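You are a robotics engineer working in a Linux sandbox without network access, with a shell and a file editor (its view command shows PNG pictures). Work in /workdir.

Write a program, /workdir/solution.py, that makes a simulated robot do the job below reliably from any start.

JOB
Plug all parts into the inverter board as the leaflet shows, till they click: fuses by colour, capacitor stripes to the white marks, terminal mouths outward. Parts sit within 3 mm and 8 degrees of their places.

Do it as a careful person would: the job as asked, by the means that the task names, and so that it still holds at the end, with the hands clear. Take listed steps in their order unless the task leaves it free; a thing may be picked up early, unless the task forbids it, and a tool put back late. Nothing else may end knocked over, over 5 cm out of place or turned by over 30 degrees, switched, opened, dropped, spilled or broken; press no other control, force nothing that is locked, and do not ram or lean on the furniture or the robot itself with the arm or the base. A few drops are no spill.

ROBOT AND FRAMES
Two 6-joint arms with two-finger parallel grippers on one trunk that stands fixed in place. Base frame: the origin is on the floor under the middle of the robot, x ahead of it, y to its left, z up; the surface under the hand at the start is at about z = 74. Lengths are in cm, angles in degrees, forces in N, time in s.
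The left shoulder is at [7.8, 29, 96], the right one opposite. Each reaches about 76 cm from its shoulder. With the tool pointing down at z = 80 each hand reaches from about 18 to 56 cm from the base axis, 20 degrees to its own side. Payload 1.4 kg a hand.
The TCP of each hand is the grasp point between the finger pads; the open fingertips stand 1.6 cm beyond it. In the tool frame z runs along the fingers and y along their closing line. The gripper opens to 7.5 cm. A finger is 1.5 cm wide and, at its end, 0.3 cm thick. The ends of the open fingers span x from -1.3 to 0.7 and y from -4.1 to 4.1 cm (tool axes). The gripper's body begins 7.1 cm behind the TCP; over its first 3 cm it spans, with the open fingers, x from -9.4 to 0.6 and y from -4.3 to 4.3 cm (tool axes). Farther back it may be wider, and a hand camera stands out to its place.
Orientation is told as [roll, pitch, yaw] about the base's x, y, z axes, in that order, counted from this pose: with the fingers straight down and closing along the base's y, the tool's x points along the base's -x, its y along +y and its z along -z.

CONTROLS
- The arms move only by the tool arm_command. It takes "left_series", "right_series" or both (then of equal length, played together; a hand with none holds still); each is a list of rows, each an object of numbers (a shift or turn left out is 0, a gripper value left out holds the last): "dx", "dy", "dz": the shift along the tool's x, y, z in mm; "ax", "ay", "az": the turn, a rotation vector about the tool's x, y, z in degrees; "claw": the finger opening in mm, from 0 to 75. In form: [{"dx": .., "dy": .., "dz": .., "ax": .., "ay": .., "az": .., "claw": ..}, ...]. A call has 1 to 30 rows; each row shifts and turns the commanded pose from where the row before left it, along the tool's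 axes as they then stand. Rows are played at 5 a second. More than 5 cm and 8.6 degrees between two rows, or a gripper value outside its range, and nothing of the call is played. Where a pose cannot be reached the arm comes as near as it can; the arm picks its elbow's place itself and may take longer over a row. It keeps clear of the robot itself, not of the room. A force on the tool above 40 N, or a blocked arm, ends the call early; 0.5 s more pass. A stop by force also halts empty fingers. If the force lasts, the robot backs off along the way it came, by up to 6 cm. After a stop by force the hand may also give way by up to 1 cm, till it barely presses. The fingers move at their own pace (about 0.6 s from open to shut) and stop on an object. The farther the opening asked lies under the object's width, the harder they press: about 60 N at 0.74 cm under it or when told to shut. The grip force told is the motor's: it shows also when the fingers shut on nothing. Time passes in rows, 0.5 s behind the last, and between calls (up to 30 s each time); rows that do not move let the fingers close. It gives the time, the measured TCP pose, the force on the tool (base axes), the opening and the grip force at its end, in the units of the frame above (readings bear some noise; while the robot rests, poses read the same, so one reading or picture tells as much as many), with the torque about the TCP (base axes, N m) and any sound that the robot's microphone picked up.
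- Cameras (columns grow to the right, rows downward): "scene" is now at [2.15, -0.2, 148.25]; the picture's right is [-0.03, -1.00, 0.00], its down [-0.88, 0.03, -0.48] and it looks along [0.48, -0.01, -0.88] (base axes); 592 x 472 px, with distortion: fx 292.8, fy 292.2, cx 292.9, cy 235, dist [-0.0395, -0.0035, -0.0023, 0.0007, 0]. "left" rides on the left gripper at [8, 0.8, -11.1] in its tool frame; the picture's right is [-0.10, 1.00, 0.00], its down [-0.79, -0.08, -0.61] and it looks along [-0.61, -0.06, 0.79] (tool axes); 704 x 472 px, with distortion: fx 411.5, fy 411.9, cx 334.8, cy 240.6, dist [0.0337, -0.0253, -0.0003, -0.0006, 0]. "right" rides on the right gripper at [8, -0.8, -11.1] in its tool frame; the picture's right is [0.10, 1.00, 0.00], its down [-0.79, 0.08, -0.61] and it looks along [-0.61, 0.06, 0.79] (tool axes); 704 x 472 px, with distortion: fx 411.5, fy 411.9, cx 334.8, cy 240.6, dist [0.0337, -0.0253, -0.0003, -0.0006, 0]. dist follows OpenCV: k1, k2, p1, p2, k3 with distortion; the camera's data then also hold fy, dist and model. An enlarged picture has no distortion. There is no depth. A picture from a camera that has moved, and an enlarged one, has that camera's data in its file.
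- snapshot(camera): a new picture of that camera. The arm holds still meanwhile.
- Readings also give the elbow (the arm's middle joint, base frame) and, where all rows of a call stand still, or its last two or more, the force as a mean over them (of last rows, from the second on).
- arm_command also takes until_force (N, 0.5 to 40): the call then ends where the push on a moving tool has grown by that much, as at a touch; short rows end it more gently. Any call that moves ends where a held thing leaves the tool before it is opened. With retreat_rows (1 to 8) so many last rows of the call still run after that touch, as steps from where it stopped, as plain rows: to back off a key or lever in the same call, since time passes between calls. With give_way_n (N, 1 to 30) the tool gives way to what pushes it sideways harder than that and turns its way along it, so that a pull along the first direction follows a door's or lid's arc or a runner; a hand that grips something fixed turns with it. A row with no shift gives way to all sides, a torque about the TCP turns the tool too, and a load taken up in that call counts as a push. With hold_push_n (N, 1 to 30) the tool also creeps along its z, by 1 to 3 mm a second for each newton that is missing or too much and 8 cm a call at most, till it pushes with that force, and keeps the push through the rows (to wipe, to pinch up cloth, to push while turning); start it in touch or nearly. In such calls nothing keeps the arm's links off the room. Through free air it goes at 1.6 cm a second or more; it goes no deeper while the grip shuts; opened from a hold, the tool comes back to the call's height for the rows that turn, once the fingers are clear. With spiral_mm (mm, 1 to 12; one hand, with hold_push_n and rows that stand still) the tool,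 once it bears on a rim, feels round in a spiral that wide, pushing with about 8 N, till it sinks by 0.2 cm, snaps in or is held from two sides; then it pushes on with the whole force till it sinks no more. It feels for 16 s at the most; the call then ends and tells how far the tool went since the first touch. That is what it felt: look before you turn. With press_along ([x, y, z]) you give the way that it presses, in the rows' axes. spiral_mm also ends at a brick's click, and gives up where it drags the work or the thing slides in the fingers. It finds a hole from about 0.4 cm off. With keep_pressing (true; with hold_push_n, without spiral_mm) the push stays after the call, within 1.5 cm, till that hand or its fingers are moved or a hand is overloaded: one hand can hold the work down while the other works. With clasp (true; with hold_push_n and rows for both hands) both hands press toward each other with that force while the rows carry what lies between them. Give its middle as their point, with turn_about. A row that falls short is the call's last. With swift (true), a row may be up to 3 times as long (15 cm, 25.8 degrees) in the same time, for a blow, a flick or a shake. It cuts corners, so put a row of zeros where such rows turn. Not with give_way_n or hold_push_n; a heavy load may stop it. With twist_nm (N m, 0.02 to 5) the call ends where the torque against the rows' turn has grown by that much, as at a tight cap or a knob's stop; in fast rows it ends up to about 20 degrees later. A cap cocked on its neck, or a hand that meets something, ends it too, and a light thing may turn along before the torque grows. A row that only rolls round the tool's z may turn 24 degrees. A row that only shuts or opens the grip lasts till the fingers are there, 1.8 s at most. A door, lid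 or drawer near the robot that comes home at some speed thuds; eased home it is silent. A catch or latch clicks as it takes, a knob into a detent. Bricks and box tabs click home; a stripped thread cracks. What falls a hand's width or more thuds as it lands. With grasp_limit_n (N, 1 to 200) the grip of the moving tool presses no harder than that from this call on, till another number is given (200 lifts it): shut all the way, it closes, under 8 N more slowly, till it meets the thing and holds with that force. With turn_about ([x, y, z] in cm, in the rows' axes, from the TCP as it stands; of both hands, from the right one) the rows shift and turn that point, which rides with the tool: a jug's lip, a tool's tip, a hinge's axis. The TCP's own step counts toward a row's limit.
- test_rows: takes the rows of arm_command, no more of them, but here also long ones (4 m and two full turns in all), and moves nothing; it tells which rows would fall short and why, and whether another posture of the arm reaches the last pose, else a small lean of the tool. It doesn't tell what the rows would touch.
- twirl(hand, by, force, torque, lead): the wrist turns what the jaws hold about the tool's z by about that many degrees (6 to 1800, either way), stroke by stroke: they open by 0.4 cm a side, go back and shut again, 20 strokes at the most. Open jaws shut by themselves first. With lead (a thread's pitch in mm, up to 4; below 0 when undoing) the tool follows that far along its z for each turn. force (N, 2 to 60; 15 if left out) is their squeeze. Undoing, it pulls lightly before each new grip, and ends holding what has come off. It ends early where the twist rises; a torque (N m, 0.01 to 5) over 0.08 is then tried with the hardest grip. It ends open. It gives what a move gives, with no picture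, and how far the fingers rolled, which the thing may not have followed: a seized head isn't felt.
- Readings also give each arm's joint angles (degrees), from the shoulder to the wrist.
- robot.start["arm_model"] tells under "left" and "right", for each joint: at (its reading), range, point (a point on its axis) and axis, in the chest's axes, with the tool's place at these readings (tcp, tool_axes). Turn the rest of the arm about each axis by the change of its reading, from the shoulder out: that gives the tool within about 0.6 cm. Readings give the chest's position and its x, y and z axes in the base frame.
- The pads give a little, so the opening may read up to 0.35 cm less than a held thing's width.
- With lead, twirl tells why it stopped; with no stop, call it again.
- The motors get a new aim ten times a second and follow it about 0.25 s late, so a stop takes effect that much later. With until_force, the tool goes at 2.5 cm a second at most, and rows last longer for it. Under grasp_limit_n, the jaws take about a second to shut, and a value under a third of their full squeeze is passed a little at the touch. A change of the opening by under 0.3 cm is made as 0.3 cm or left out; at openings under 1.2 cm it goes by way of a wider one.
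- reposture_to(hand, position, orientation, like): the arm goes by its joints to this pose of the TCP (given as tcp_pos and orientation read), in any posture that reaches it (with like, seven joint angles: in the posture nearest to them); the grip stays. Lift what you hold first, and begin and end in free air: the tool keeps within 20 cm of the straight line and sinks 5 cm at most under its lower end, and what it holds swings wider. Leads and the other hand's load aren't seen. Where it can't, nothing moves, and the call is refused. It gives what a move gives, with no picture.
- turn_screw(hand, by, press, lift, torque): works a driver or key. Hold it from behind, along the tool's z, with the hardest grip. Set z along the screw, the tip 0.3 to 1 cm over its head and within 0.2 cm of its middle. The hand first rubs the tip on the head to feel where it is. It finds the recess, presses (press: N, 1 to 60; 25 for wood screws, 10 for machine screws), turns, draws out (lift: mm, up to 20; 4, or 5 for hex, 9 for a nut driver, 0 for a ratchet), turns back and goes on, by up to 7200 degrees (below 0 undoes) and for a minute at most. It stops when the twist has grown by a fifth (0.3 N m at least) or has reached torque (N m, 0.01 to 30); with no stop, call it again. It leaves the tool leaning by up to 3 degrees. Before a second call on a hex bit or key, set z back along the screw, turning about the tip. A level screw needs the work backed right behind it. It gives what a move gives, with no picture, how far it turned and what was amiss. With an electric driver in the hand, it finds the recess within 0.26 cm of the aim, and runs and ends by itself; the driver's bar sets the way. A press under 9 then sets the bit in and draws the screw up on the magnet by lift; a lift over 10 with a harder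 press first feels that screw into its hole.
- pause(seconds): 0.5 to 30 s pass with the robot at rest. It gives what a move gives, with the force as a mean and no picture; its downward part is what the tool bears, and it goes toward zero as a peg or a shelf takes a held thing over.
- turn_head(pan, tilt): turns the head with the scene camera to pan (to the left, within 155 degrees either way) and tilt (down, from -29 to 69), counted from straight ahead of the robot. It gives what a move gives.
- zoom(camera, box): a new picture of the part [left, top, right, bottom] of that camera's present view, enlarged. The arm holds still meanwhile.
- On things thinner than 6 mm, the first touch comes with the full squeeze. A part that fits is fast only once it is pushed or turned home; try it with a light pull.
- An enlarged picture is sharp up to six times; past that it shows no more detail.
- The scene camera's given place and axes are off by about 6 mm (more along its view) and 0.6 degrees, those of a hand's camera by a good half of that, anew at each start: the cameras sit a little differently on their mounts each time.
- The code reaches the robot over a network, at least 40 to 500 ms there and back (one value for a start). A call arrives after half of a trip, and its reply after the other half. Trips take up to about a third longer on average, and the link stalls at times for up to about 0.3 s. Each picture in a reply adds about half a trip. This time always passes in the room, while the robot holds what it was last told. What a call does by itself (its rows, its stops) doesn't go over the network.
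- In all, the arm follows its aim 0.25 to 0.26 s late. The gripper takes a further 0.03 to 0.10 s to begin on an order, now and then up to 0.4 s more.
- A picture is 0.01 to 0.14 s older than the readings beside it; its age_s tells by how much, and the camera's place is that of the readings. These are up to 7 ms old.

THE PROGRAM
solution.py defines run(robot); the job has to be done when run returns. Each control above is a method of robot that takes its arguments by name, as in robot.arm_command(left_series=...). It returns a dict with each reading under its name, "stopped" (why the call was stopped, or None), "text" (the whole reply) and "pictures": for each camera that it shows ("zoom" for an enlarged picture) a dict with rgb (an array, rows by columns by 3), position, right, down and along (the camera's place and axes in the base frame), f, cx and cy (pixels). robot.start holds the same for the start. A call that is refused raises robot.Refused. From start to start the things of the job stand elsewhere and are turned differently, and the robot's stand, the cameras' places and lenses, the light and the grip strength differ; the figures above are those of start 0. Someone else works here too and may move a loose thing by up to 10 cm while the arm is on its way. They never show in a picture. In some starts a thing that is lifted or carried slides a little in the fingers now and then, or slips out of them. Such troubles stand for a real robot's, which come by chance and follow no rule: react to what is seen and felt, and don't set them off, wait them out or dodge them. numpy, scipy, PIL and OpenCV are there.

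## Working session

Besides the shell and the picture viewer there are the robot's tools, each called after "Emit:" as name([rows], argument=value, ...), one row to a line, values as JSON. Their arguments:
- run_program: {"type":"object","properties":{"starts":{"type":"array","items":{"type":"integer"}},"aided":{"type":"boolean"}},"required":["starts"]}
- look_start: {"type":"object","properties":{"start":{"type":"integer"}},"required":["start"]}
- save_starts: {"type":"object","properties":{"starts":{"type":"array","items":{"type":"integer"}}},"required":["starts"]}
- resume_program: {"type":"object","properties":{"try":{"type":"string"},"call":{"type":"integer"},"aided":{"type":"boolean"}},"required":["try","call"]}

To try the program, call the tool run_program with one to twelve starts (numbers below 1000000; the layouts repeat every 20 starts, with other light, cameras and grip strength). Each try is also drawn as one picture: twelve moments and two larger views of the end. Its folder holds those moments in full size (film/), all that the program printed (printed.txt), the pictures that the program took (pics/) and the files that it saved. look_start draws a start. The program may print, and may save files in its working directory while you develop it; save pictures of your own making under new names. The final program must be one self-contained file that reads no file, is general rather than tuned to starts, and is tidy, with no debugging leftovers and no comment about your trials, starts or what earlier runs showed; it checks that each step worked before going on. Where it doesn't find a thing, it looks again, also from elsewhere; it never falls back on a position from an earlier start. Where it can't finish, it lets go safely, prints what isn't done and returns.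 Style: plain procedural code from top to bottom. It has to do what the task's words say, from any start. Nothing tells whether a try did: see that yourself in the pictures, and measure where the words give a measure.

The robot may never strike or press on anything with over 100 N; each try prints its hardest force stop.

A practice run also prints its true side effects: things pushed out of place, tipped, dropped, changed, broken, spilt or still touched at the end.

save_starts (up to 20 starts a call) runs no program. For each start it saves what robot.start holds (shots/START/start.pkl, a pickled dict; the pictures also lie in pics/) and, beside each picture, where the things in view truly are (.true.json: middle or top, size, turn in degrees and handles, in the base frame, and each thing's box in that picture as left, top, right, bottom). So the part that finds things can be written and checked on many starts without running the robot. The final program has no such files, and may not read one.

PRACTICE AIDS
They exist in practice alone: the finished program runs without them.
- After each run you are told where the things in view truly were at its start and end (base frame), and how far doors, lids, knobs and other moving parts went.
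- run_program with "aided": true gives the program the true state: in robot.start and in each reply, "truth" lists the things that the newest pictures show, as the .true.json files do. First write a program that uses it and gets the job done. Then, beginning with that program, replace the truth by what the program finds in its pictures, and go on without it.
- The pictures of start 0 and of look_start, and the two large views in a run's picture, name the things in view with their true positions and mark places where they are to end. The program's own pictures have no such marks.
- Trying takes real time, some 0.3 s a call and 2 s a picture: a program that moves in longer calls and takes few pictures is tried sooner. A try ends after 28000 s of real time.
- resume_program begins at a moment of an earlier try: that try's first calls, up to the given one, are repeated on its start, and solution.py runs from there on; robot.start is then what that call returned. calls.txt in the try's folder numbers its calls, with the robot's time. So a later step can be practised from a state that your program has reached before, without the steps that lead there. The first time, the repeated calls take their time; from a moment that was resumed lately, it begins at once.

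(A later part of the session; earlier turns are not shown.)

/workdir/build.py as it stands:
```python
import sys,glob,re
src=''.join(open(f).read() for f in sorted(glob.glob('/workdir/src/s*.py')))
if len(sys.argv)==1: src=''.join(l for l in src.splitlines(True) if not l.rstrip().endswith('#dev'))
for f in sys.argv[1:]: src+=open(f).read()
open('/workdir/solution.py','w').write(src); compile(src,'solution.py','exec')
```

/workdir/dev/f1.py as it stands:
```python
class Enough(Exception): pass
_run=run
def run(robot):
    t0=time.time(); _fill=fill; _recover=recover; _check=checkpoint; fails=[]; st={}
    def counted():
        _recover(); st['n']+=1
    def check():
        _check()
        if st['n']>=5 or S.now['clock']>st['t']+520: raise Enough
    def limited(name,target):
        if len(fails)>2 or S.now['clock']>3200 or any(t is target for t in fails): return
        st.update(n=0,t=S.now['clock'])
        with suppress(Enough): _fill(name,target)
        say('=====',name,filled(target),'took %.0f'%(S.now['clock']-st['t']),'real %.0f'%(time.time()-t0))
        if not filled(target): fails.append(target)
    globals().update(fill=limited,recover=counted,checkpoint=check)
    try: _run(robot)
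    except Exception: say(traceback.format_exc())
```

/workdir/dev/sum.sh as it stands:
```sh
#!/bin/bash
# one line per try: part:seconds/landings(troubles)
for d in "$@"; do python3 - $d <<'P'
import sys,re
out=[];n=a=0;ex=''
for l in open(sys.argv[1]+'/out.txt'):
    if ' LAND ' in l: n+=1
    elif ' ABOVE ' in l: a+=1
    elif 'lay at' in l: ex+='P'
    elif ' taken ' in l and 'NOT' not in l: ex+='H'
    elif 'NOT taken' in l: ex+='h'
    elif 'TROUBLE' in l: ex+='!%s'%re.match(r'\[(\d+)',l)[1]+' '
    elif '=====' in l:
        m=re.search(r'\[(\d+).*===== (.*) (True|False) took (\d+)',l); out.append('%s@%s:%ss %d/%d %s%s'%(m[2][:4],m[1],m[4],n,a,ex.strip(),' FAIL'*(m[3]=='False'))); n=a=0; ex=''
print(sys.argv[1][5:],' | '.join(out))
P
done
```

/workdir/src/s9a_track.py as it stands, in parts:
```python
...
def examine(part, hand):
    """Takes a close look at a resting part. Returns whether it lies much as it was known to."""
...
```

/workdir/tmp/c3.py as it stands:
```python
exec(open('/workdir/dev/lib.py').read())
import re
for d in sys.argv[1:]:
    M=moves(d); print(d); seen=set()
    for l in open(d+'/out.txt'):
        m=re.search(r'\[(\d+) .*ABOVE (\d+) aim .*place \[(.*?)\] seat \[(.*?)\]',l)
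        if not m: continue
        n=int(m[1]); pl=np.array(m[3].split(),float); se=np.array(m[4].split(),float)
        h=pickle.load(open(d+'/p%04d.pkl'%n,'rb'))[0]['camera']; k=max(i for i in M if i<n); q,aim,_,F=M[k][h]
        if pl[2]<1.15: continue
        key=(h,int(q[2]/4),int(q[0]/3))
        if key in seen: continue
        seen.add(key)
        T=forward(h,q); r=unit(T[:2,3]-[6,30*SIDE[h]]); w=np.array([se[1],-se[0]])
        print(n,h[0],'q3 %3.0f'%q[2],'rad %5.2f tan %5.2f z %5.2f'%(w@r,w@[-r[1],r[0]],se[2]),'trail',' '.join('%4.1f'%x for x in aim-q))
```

```bash
cd /workdir; export OMP_NUM_THREADS=1; f() { awk -v a=$2 -v b=$3 '{n=substr($1,2)+0; if(n>=a&&n<=b) print}' runs/$1/out.txt | grep -v " held \|every row\|found \|steered\|half way" | cut -c1-150; }; f 032_start19 188 204; f 033_start15 248 264; f 034_start34 364 400; python3 - <<'E'
import cv2,numpy as np,glob
fs=[glob.glob('runs/%s*.jpg'%n)[0] for n in ('032_start19/o0192','033_start15/o0252')]+sorted(glob.glob('runs/034_start34/o03[678]*examine.jpg'))[:2]
print(fs); cv2.imwrite('tmp/m.png',np.hstack([cv2.resize(cv2.imread(f),(320,320)) for f in fs]))
E
```

```text
[188 445s] FETCH capacitor right cost 5.07 at [31 -20 77] lean 10.00 w 2.50
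[192 459s]   examine capacitor 1.01 [-.02 -.06 -.09 -2.39 -1.78 85]
[192 459s] FETCH capacitor right cost 4.78 at [31 -21 77] lean 8.68 w 2.50
[194 463s]   examine capacitor 1.04 [-.05 .02 .05 1.30 2.48 -90]
[194 463s] FETCH capacitor right cost 5.26 at [31 -20 77] lean 10.65 w 2.50
[196 468s]   examine capacitor 1.14 [0.05 .03 .03 .62 -.26 -2.40]
[198 474s]   close_in [0.07 .03 .09 -.04 -.08 -.51] F=[0 0 2]
[199 476s]   gripped 2.37 of 2.50
[201 478s]      moved 1.04 [-.04 .01 -.05 -.61 .06 -3.66]
[201 478s] OPTIONS capacitor right direct 15.29 handover 5.11 limit 15.29
[203 482s]      moved 1.16 [0.00 .01 .01 .21 .51 -.37]
[250 547s] FETCH capacitor right cost 4.11 at [29 -13 75] lean 10.00 w 2.50
[252 550s]   examine capacitor 1.05 [0.04 -.41 .07 -1.48 -2.23 92]
[252 550s] FETCH capacitor right cost 3.83 at [29 -14 75] lean 7.90 w 2.50
[254 554s]   examine capacitor 1.08 [-.03 .03 .02 1.56 1.93 -95]
[254 554s] FETCH capacitor right cost 4.12 at [29 -14 75] lean 10.27 w 2.50
[256 559s]   examine capacitor 1.21 [0.21 .03 .03 -.27 -5.58 .15]
[259 567s]   close_in [0.02 -.11 -.01 .01 -.02 -.24] F=[ 0 -1  2]
[260 568s]   gripped 2.31 of 2.50
[262 570s]      moved 1.06 [-.29 -.04 -.05 -1.22 5.54 -11]
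[262 570s] OPTIONS capacitor right direct 18.07 handover 4.48 limit 18.07
[264 574s]      moved 1.17 [0.01 .05 .00 .69 -.04 -2.64]
[366 677s] ===== heat sink True took 158 real 1083
[366 677s] FETCH driver right cost 22.32 at [60 -2.58 75] lean 42.96 w 3.54
[370 691s]   examine driver 1.12 [-.16 .04 .03 .13 2.83 -3.66]
[373 697s]   close_in [-1.48 -.69 -.37 1.05 -1.53 -1.44] F=[-8 -2  3]
[374 699s]   close_in [-1.43 -.70 -.41 1.10 -1.52 -1.22] F=[1 1 4]
[374 699s]   gripped 4.52 of 3.54
[376 702s] TROUBLE the grip on the driver missed
[387 711s]   survey done; missing set()
[387 711s] FETCH driver right cost 23.67 at [60 -2.57 75] lean 37.18 w 3.54
[389 722s]   examine driver 1.09 [-.03 .02 -.11 .06 2.60 -3.26]
[392 728s]   close_in [-.27 -.20 -.15 .27 -.02 .15] F=[-12  -4   2]
[393 730s]   gripped 2.81 of 3.54
[395 732s]      moved 0.54 [-.07 .04 -.02 -.01 .04 .67]
[395 732s] OPTIONS driver right direct 12.10 handover 11.42 limit 12.10
[397 736s]      moved 0.66 [-.03 .01 .01 -.02 -.05 -.36]
['runs/032_start19/o0192_examine.jpg', 'runs/033_start15/o0252_examine.jpg', 'runs/034_start34/o0370_examine.jpg', 'runs/034_start34/o0389_examine.jpg']
```

View /workdir/tmp/m.png

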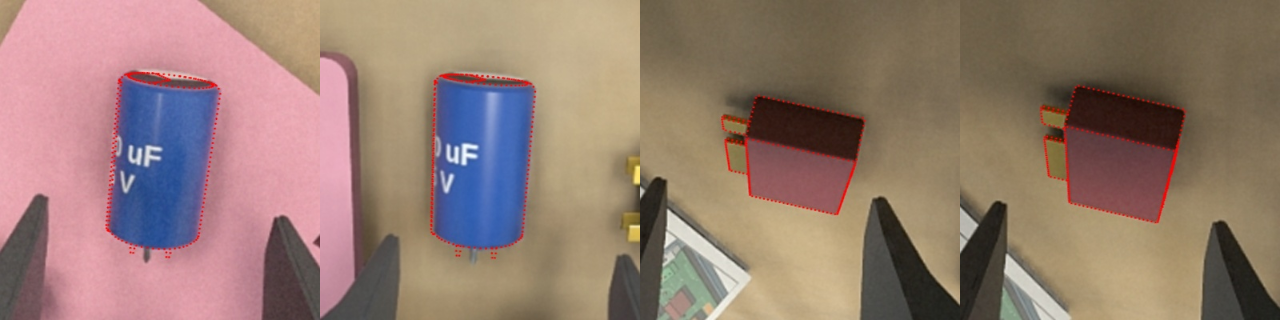

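```bash
cd /workdir; rm -rf tmp/src_v7; cp -r src tmp/src_v7; rm /tmp/caps.pkl; python3 build.py dev/tail.py dev/f1.py; df -h /workdir | tail -1
```

```text
/dev/vda        252G  7.2G   74G   9% /
```

Emit:
run_program(starts=[47,46,43,41,36,37], aided=true)

```text
start 47: the program ran to its end; ended at 1420 s after 646 calls; force stops 0; side effects: none; picture: runs/042_start47/film.png
truly, at the start (base frame, cm): smoothing capacitor middle [32.0, 6.5, 75.2], turned 97.0 degrees; smoothing capacitor middle [50.8, 15.6, 77.0], turned -90.0 degrees; heat sink middle [76.1, -26.1, 75.2], turned 137.0 degrees; drive transformer middle [35.6, -4.7, 75.5], turned 130.0 degrees; ring choke middle [54.9, 36.8, 74.8], turned 54.0 degrees; changeover relay middle [62.5, 4.1, 75.0], turned -37.0 degrees; changeover relay middle [39.3, -30.6, 76.6], turned -100.0 degrees; blade fuse middle [28.1, 24.4, 74.4], turned -166.0 degrees; blade fuse middle [30.0, 16.9, 74.4], turned -9.0 degrees; blade fuse middle [36.4, 15.6, 75.9], turned -90.0 degrees; driver module middle [57.6, -14.3, 74.9], turned 81.0 degrees; terminal plug middle [46.4, -31.9, 75.9], turned -100.0 degrees; terminal plug middle [32.2, -29.3, 75.9], turned -100.0 degrees; parts holder middle [47.2, 19.0, 74.7], turned -90.0 degrees; tray middle [39.5, 39.0, 75.1], turned -90.0 degrees; parts holder middle [43.5, -27.9, 74.7], turned -100.0 degrees
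truly, at the end (base frame, cm): smoothing capacitor middle [52.7, 5.4, 77.9], turned -90.0 degrees; smoothing capacitor middle [52.7, 0.7, 77.9], turned -90.0 degrees; smoothing capacitor middle [52.7, -4.2, 77.9], turned -90.0 degrees; heat sink middle [52.9, -11.0, 77.5], turned -90.0 degrees; drive transformer middle [47.3, 5.0, 77.4], turned -90.0 degrees; ring choke middle [47.3, -0.9, 77.6], turned -90.0 degrees; changeover relay middle [47.5, -11.5, 78.5], turned -90.0 degrees; changeover relay middle [47.6, -6.5, 78.5], turned -90.0 degrees; blade fuse middle [42.7, 5.7, 78.1], turned -90.0 degrees; blade fuse middle [42.7, 1.3, 78.0], turned -90.0 degrees; blade fuse middle [42.7, -3.1, 78.1], turned -90.0 degrees; driver module middle [42.5, -9.5, 78.2], turned -90.0 degrees; terminal plug middle [42.7, -16.3, 77.7], turned -90.0 degrees; terminal plug middle [47.7, -16.3, 77.7], turned -90.0 degrees; multimeter middle [33.5, 51.5, 75.1], turned -90.0 degrees; tray middle [39.5, 39.0, 75.1], turned -90.0 degrees
All parts are plugged in.

start 46: the program ran to its end; ended at 1302 s after 687 calls; force stops 0; side effects: none; picture: runs/042_start46/film.png
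truly, at the start (base frame, cm): smoothing capacitor middle [61.6, 9.7, 75.2], turned -177.0 degrees; smoothing capacitor middle [38.7, 10.8, 77.0], turned -89.0 degrees; smoothing capacitor middle [45.9, 10.8, 77.0], turned -89.0 degrees; heat sink middle [62.8, -1.3, 75.2], turned -89.0 degrees; drive transformer middle [33.1, -14.6, 75.5], turned -105.0 degrees; ring choke middle [42.2, 24.6, 74.8], turned 145.0 degrees; changeover relay middle [36.9, -23.7, 75.4], turned -43.0 degrees; changeover relay middle [69.7, -29.6, 75.0], turned -56.0 degrees; blade fuse middle [31.5, 17.5, 75.9], turned -89.0 degrees; blade fuse middle [62.3, 25.6, 74.4], turned 16.0 degrees; blade fuse middle [31.5, 10.7, 75.9], turned -89.0 degrees; driver module middle [37.0, -5.5, 74.9], turned -111.0 degrees; terminal plug middle [49.1, -38.5, 75.9], turned -86.0 degrees; terminal plug middle [29.1, -22.5, 74.8], turned -175.0 degrees; parts holder middle [42.3, 14.2, 74.7], turned -89.0 degrees; tray middle [39.5, 34.0, 75.1], turned -90.0 degrees
truly, at the end (base frame, cm): smoothing capacitor middle [52.7, 0.5, 77.9], turned -90.0 degrees; smoothing capacitor middle [52.7, -9.1, 77.9], turned -90.0 degrees; smoothing capacitor middle [52.7, -4.3, 77.9], turned -90.0 degrees; heat sink middle [52.9, -16.0, 77.5], turned -90.0 degrees; drive transformer middle [47.3, 0.0, 77.4], turned -90.0 degrees; ring choke middle [47.3, -5.9, 77.6], turned -90.0 degrees; changeover relay middle [47.5, -11.5, 78.5], turned -90.0 degrees; changeover relay middle [47.5, -16.5, 78.5], turned -90.0 degrees; blade fuse middle [42.7, 0.6, 78.1], turned -90.0 degrees; blade fuse middle [42.7, -3.7, 78.0], turned -90.0 degrees; blade fuse middle [42.7, -8.1, 78.0], turned -90.0 degrees; driver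 module middle [42.5, -14.5, 78.2], turned -90.0 degrees; terminal plug middle [47.7, -21.3, 77.7], turned -90.0 degrees; terminal plug middle [42.7, -21.3, 77.7], turned -90.0 degrees; multimeter middle [33.5, 46.5, 75.1], turned -90.0 degrees; fuse tin middle [44.0, 45.5, 75.0], turned -90.0 degrees
Trying again: the left hand missed the transformer
All parts are plugged in.

start 43: the program ran to its end; ended at 1186 s after 600 calls; force stops 0; side effects: none; picture: runs/042_start43/film.png
truly, at the start (base frame, cm): smoothing capacitor middle [51.3, 28.6, 77.0], turned -90.0 degrees; smoothing capacitor middle [30.9, 15.3, 75.2], turned 156.0 degrees; smoothing capacitor middle [44.1, 21.8, 77.0], turned -90.0 degrees; heat sink middle [55.5, -10.1, 75.2], turned 71.0 degrees; drive transformer middle [73.2, -25.2, 75.5], turned -169.0 degrees; ring choke middle [28.5, 1.6, 74.8], turned 37.0 degrees; changeover relay middle [57.8, -19.4, 75.0], turned -110.0 degrees; changeover relay middle [30.1, -11.3, 75.0], turned -144.0 degrees; blade fuse middle [29.7, 28.6, 75.9], turned -90.0 degrees; blade fuse middle [36.6, 35.5, 74.4], turned 57.0 degrees; blade fuse middle [25.6, 14.1, 74.4], turned -137.0 degrees; driver module middle [34.5, -20.7, 76.4], turned -85.0 degrees; terminal plug middle [42.3, -26.9, 75.9], turned -85.0 degrees; terminal plug middle [28.0, -28.2, 75.9], turned -85.0 degrees; parts holder middle [40.5, 25.2, 74.7], turned -90.0 degrees; parts holder middle [38.4, -23.8, 74.7], turned -85.0 degrees
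truly, at the end (base frame, cm): smoothing capacitor middle [47.7, 0.8, 77.9], turned -90.0 degrees; smoothing capacitor middle [47.7, 10.4, 77.9], turned -90.0 degrees; smoothing capacitor middle [47.7, 5.7, 77.9], turned -90.0 degrees; heat sink middle [47.9, -6.0, 77.5], turned -90.0 degrees; drive transformer middle [42.3, 10.0, 77.4], turned -90.0 degrees; ring choke middle [42.3, 4.1, 77.6], turned -90.0 degrees; changeover relay middle [42.5, -6.5, 78.5], turned -90.0 degrees; changeover relay middle [42.5, -1.6, 78.5], turned -90.0 degrees; blade fuse middle [37.7, 10.7, 78.0], turned -90.0 degrees; blade fuse middle [37.7, 6.3, 78.1], turned -90.0 degrees; blade fuse middle [37.7, 1.9, 78.1], turned -90.0 degrees; driver module middle [37.5, -4.5, 78.2], turned -90.0 degrees; terminal plug middle [42.7, -11.3, 77.7], turned -90.0 degrees; terminal plug middle [37.7, -11.3, 77.7], turned -90.0 degrees; multimeter middle [28.5, 56.5, 75.1], turned -90.0 degrees; tray middle [34.5, 44.0, 75.1], turned -90.0 degrees
Trying again: the orange fuse is not where it was
All parts are plugged in.

start 41: the program ran to its end; ended at 1246 s after 634 calls; force stops 0; side effects: none; picture: runs/042_start41/film.png
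truly, at the start (base frame, cm): smoothing capacitor middle [65.2, 32.8, 75.2], turned 64.0 degrees; smoothing capacitor middle [34.7, 24.3, 77.0], turned -92.0 degrees; smoothing capacitor middle [41.9, 24.1, 77.0], turned -92.0 degrees; heat sink middle [56.2, -5.1, 75.2], turned 2.0 degrees; drive transformer middle [61.8, -21.5, 75.5], turned 130.0 degrees; ring choke middle [57.1, 10.2, 74.8], turned 21.0 degrees; changeover relay middle [25.5, -4.2, 75.0], turned 6.0 degrees; changeover relay middle [28.8, 7.8, 75.0], turned 64.0 degrees; blade fuse middle [34.8, 37.4, 74.4], turned 166.0 degrees; blade fuse middle [48.4, 44.7, 74.4], turned -22.0 degrees; blade fuse middle [27.5, 24.5, 75.9], turned -92.0 degrees; driver module middle [27.4, 16.4, 74.6], turned 36.0 degrees; terminal plug middle [44.5, -20.8, 75.9], turned -90.0 degrees; terminal plug middle [30.1, -20.8, 75.9], turned -90.0 degrees; parts holder middle [40.9, -17.4, 74.7], turned -90.0 degrees; parts holder middle [38.4, 27.6, 74.7], turned -92.0 degrees
truly, at the end (base frame, cm): smoothing capacitor middle [47.7, 15.5, 77.9], turned -90.0 degrees; smoothing capacitor middle [47.7, 5.9, 77.9], turned -90.0 degrees; smoothing capacitor middle [47.7, 10.7, 77.9], turned -90.0 degrees; heat sink middle [47.9, -1.0, 77.5], turned -90.0 degrees; drive transformer middle [42.3, 15.0, 77.4], turned -90.0 degrees; ring choke middle [42.3, 9.1, 77.6], turned -90.0 degrees; changeover relay middle [42.5, 3.5, 78.5], turned -90.0 degrees; changeover relay middle [42.5, -1.5, 78.5], turned -90.0 degrees; blade fuse middle [37.7, 15.7, 78.1], turned -90.0 degrees; blade fuse middle [37.7, 11.3, 78.1], turned -90.0 degrees; blade fuse middle [37.7, 6.9, 78.1], turned -90.0 degrees; driver module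 middle [37.5, 0.5, 78.2], turned -90.0 degrees; terminal plug middle [42.7, -6.3, 77.7], turned -90.0 degrees; terminal plug middle [37.7, -6.3, 77.7], turned -90.0 degrees; multimeter middle [28.5, 61.5, 75.1], turned -90.0 degrees; tray middle [34.5, 49.0, 75.1], turned -90.0 degrees
All parts are plugged in.

start 36: the program ran to its end; ended at 1564 s after 753 calls; force stops 1, the hardest at 40 N; side effects: inv drive on the floor; picture: runs/042_start36/film.png
truly, at the start (base frame, cm): smoothing capacitor middle [59.8, 32.7, 75.2], turned -24.0 degrees; smoothing capacitor middle [30.9, 24.1, 77.0], turned -81.0 degrees; smoothing capacitor middle [38.0, 25.2, 77.0], turned -81.0 degrees; heat sink middle [45.2, -23.0, 76.7], turned -90.0 degrees; drive transformer middle [56.7, -23.8, 75.5], turned 53.0 degrees; ring choke middle [53.2, 17.6, 74.8], turned 169.0 degrees; changeover relay middle [52.3, 11.4, 75.0], turned 65.0 degrees; changeover relay middle [51.5, -2.2, 75.0], turned 136.0 degrees; blade fuse middle [22.8, 39.9, 74.4], turned -75.0 degrees; blade fuse middle [54.8, 41.7, 74.4], turned -12.0 degrees; blade fuse middle [23.8, 23.1, 75.9], turned -81.0 degrees; driver module middle [24.7, 10.9, 74.6], turned -35.0 degrees; terminal plug middle [38.0, -23.1, 75.9], turned -90.0 degrees; terminal plug middle [23.6, -23.1, 75.9], turned -90.0 degrees; parts holder middle [34.4, -19.7, 74.7], turned -90.0 degrees; parts holder middle [34.0, 28.0, 74.7], turned -81.0 degrees
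truly, at the end (base frame, cm): smoothing capacitor middle [42.7, 15.5, 77.9], turned -90.0 degrees; smoothing capacitor middle [42.7, 5.9, 77.8], turned -90.0 degrees; smoothing capacitor middle [42.7, 10.7, 77.9], turned -90.0 degrees; heat sink middle [42.9, -1.0, 77.5], turned -90.0 degrees; drive transformer middle [78.4, -29.8, 1.8], turned -111.0 degrees; ring choke middle [37.3, 9.1, 77.6], turned -90.0 degrees; changeover relay middle [37.5, 3.5, 78.5], turned -90.0 degrees; changeover relay middle [37.5, -1.5, 78.5], turned -90.0 degrees; blade fuse middle [32.7, 15.7, 78.0], turned -90.0 degrees; blade fuse middle [32.7, 11.3, 78.0], turned -90.0 degrees; blade fuse middle [32.7, 6.9, 78.0], turned -90.0 degrees; driver module middle [32.5, 0.4, 78.2], turned -90.0 degrees; terminal plug middle [37.7, -6.3, 77.7], turned -90.0 degrees; terminal plug middle [32.7, -6.3, 77.7], turned -90.0 degrees; multimeter middle [23.5, 61.5, 75.1], turned -90.0 degrees; tray middle [29.5, 49.0, 75.1], turned -90.0 degrees
Trying again: the right arm was stopped: stopped in row 6 (right hand): the held thing left the tool; the commanded pose is now the measured one
Trying again: no transformer is within reach
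Trying again: no transformer is within reach
Trying again: no transformer is within reach
Trying again: no transformer is within reach
Not plugged in: transformer

start 37: the program ran to its end; ended at 1306 s after 753 calls; force stops 1, the hardest at 40 N; side effects: none; picture: runs/042_start37/film.png
truly, at the start (base frame, cm): smoothing capacitor middle [52.8, 23.4, 77.0], turned -91.0 degrees; smoothing capacitor middle [38.3, 16.7, 77.0], turned -91.0 degrees; smoothing capacitor middle [45.5, 16.7, 77.0], turned -91.0 degrees; heat sink middle [61.3, -29.7, 75.2], turned -152.0 degrees; drive transformer middle [43.2, -26.9, 76.5], turned -86.0 degrees; ring choke middle [27.2, -0.6, 74.8], turned -46.0 degrees; changeover relay middle [56.7, -5.3, 75.0], turned 147.0 degrees; changeover relay middle [56.1, -15.5, 75.0], turned 134.0 degrees; blade fuse middle [31.2, 23.6, 75.9], turned -91.0 degrees; blade fuse middle [48.8, 32.1, 74.4], turned -160.0 degrees; blade fuse middle [31.1, 16.8, 75.9], turned -91.0 degrees; driver module middle [31.4, -18.1, 74.6], turned 107.0 degrees; terminal plug middle [43.7, -33.6, 75.9], turned -86.0 degrees; terminal plug middle [26.7, -10.4, 74.8], turned 145.0 degrees; parts holder middle [41.9, 20.1, 74.7], turned -91.0 degrees; parts holder middle [39.9, -30.5, 74.7], turned -86.0 degrees
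truly, at the end (base frame, cm): smoothing capacitor middle [47.7, 5.5, 77.9], turned -90.0 degrees; smoothing capacitor middle [47.7, 0.6, 77.9], turned -90.0 degrees; smoothing capacitor middle [47.7, -4.1, 77.9], turned -90.0 degrees; heat sink middle [47.9, -11.0, 77.5], turned -90.0 degrees; drive transformer middle [42.3, 5.0, 77.4], turned -90.0 degrees; ring choke middle [42.3, -0.9, 77.6], turned -90.0 degrees; changeover relay middle [42.5, -11.5, 78.5], turned -90.0 degrees; changeover relay middle [42.5, -6.5, 78.5], turned -90.0 degrees; blade fuse middle [37.7, 5.7, 78.0], turned -90.0 degrees; blade fuse middle [37.7, 1.2, 78.1], turned -90.0 degrees; blade fuse middle [37.7, -3.1, 78.1], turned -90.0 degrees; driver module middle [37.5, -9.5, 78.2], turned -90.0 degrees; terminal plug middle [42.7, -16.3, 77.7], turned -90.0 degrees; terminal plug middle [37.7, -16.3, 77.7], turned -90.0 degrees; multimeter middle [28.5, 51.5, 75.1], turned -90.0 degrees; fuse tin middle [39.0, 50.5, 75.0], turned -90.0 degrees
Trying again: the grip on the relay missed
Trying again: the terminal is not where it was
All parts are plugged in.
```

```bash
cd /workdir; bash dev/sum.sh runs/042_*
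```

```text
042_start36 chok@130:159s 3/3 H | tran@297:439s 0/0 !140 !168 !210 !252 !296 FAIL | capa@343:77s 1/1  | capa@364:36s 1/1  | capa@423:147s 1/1 PPH | heat@446:38s 1/1  | driv@485:70s 1/1 H | rela@535:92s 2/2 H | rela@570:62s 1/1 H | oran@596:39s 1/1  | gree@645:93s 2/2 H | yell@703:101s 2/2 H | term@727:36s 1/1  | term@750:36s 1/1 
042_start37 chok@124:158s 2/2 H | tran@174:86s 3/3  | capa@197:37s 1/1  | capa@221:41s 1/2  | capa@240:34s 1/1  | heat@292:111s 1/1 PH | driv@465:154s 3/3 H | rela@502:66s 1/1 H | rela@581:145s 3/3 !511 H | oran@603:35s 1/1  | gree@635:61s 1/1 H | yell@656:40s 1/1  | term@679:39s 1/1  | term@749:146s 2/2 P!695 H
042_start41 chok@102:141s 1/1 H | tran@137:78s 1/1 H | capa@159:42s 1/1  | capa@179:39s 1/1  | capa@225:123s 1/1 PH | heat@264:84s 1/2 H | driv@298:71s 1/1 H | rela@331:72s 1/1 H | rela@372:92s 1/1 H | oran@393:40s 1/1  | gree@427:71s 1/1 H | yell@590:171s 2/2 H | term@613:39s 1/1  | term@632:35s 1/1 
042_start43 chok@103:127s 1/1 H | tran@154:105s 1/1 PH | capa@190:65s 2/2  | capa@209:36s 1/1  | capa@247:80s 1/1 H | heat@284:73s 1/1 H | driv@320:62s 2/2  | rela@356:62s 1/1 H | rela@399:81s 1/1 H | oran@469:114s 2/2 !404 H | gree@518:107s 1/1 PH | yell@551:64s 2/2  | term@574:33s 1/1  | term@598:36s 1/1 
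042_start46 chok@138:167s 3/3 H | tran@215:136s 1/1 hhh!174 PH | capa@244:47s 1/1  | capa@263:33s 1/1  | capa@318:105s 2/2 H | heat@369:98s 1/1 PH | driv@405:66s 1/1 H | rela@458:100s 1/1 PH | rela@504:96s 1/1 PH | oran@529:40s 1/1  | gree@571:73s 1/1 H | yell@596:44s 1/1  | term@619:35s 1/1  | term@683:124s 2/2 PH
042_start47 chok@131:198s 2/4 H | tran@167:76s 1/1 H | capa@200:71s 2/2  | capa@249:105s 2/2 H | capa@285:79s 1/1 H | heat@361:176s 1/2 PH | driv@402:82s 1/1 H | rela@439:70s 2/2  | rela@484:103s 1/1 PH | oran@518:66s 2/3  | gree@553:72s 1/1 H | yell@587:73s 1/1 H | term@610:41s 1/1  | term@642:61s 2/2 
```

```bash
cd /workdir; ls; ls runs | tail -8; f() { awk -v a=$2 -v b=$3 '{n=substr($1,2)+0; if(n>=a&&n<=b) print}' runs/$1/out.txt | grep -v "every row\|found " | cut -c1-220; }; f 042_start36 120 150 | head -70
```

```text
build.py
dev
mont.py
pics
runs
shots
solution.py
src
start0
tmp
040_start27
041_start27
042_start36
042_start37
042_start41
042_start43
042_start46
042_start47
[124 247s]   held choke gap 1.38 [0.85 .94] [0.85 .94] [0.61 .75] [0.85 .94] [0.57 .71] [0.85 .94] [0.85 .94] [0.70 .80] [0.70 .81]
[124 247s]      moved 0.94 [0.01 .02 -.02 -.03 -.03 -.09]
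[124 247s]  ABOVE 1 aim [-.08 .00] place [-.32 .19 1.88 .55 .28 .20] seat [-.04 -.11 -.05 -.13 -.07 -.03] lean 10.70 watched True
[125 250s]    steered 1 0.05 q3 47.78
[126 252s]  LAND place [-.13 .09 .64 -.31 -.62 .12] pin 0.73 F=[-5 -8  7]
[127 254s]   text: heard: snap
[127 254s]  PRESS 12 snap F=[ 0 -1 14]
[130 258s] ===== choke True took 159 real 480
[130 258s] FETCH transformer right cost 3.56 at [57 -25 75] lean 12.50 w 3.60
[134 269s]   examine transformer 0.99 [0.00 -.07 .19 .09 -.01 -.37]
[135 272s]   half way [0.06 -.07 .01 -.09 -.06 .29] F=[-8  0  1] open 6.10
[136 274s]   close_in [0.05 -.03 .07 .19 .33 -.37] F=[-10  -1   1]
[137 276s]   gripped 3.54 of 3.60
[139 278s]   held transformer gap 3.54 [0.71 .74] [0.81 .88] [0.81 .88] [0.68 .82] [0.61 .81]
[139 278s]      moved 0.88 [0.02 .08 .21 .44 -.07 .10]
[139 278s] OPTIONS transformer right direct 12.05 handover 2.77 limit 12.05
[140 281s]   text: heard: thud, thud | stopped in row 6 (right hand): the held thing left the tool; the commanded pose is now the measured one
[140 281s] TROUBLE the right arm was stopped: stopped in row 6 (right hand): the held thing left the tool; the commanded pose is now the measured one
[141 283s]   text: heard: thud
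[148 288s]   missing {'transformer'}
```

```bash
cd /workdir; sed -n 125,146p runs/042_start36/calls.txt | cut -c1-260; wc -l src/*.py
```

```text
125 249.7 s arm_command
126 251.9 s arm_command
127 253.7 s arm_command
128 254.8 s arm_command
129 256.6 s arm_command
130 258.2 s arm_command
131 259.0 s test_rows
132 262.0 s arm_command
133 268.9 s arm_command
134 269.1 s snapshot
135 272.3 s arm_command
136 273.9 s arm_command
137 275.5 s arm_command
138 277.8 s arm_command
139 277.9 s snapshot
140 281.3 s arm_command
141 282.9 s pause
142 283.7 s reposture_to
143 287.9 s arm_command
144 288.1 s snapshot
145 288.3 s zoom
146 288.5 s zoom
   148 src/s1_geometry.py
   225 src/s2_models.py
   199 src/s3_vision.py
   279 src/s4_arms.py
   204 src/s5_room.py
   113 src/s6_setup.py
   239 src/s7_find.py
   302 src/s8_plan.py
   207 src/s9a_track.py
   431 src/s9b_skills.py
  2347 total
```

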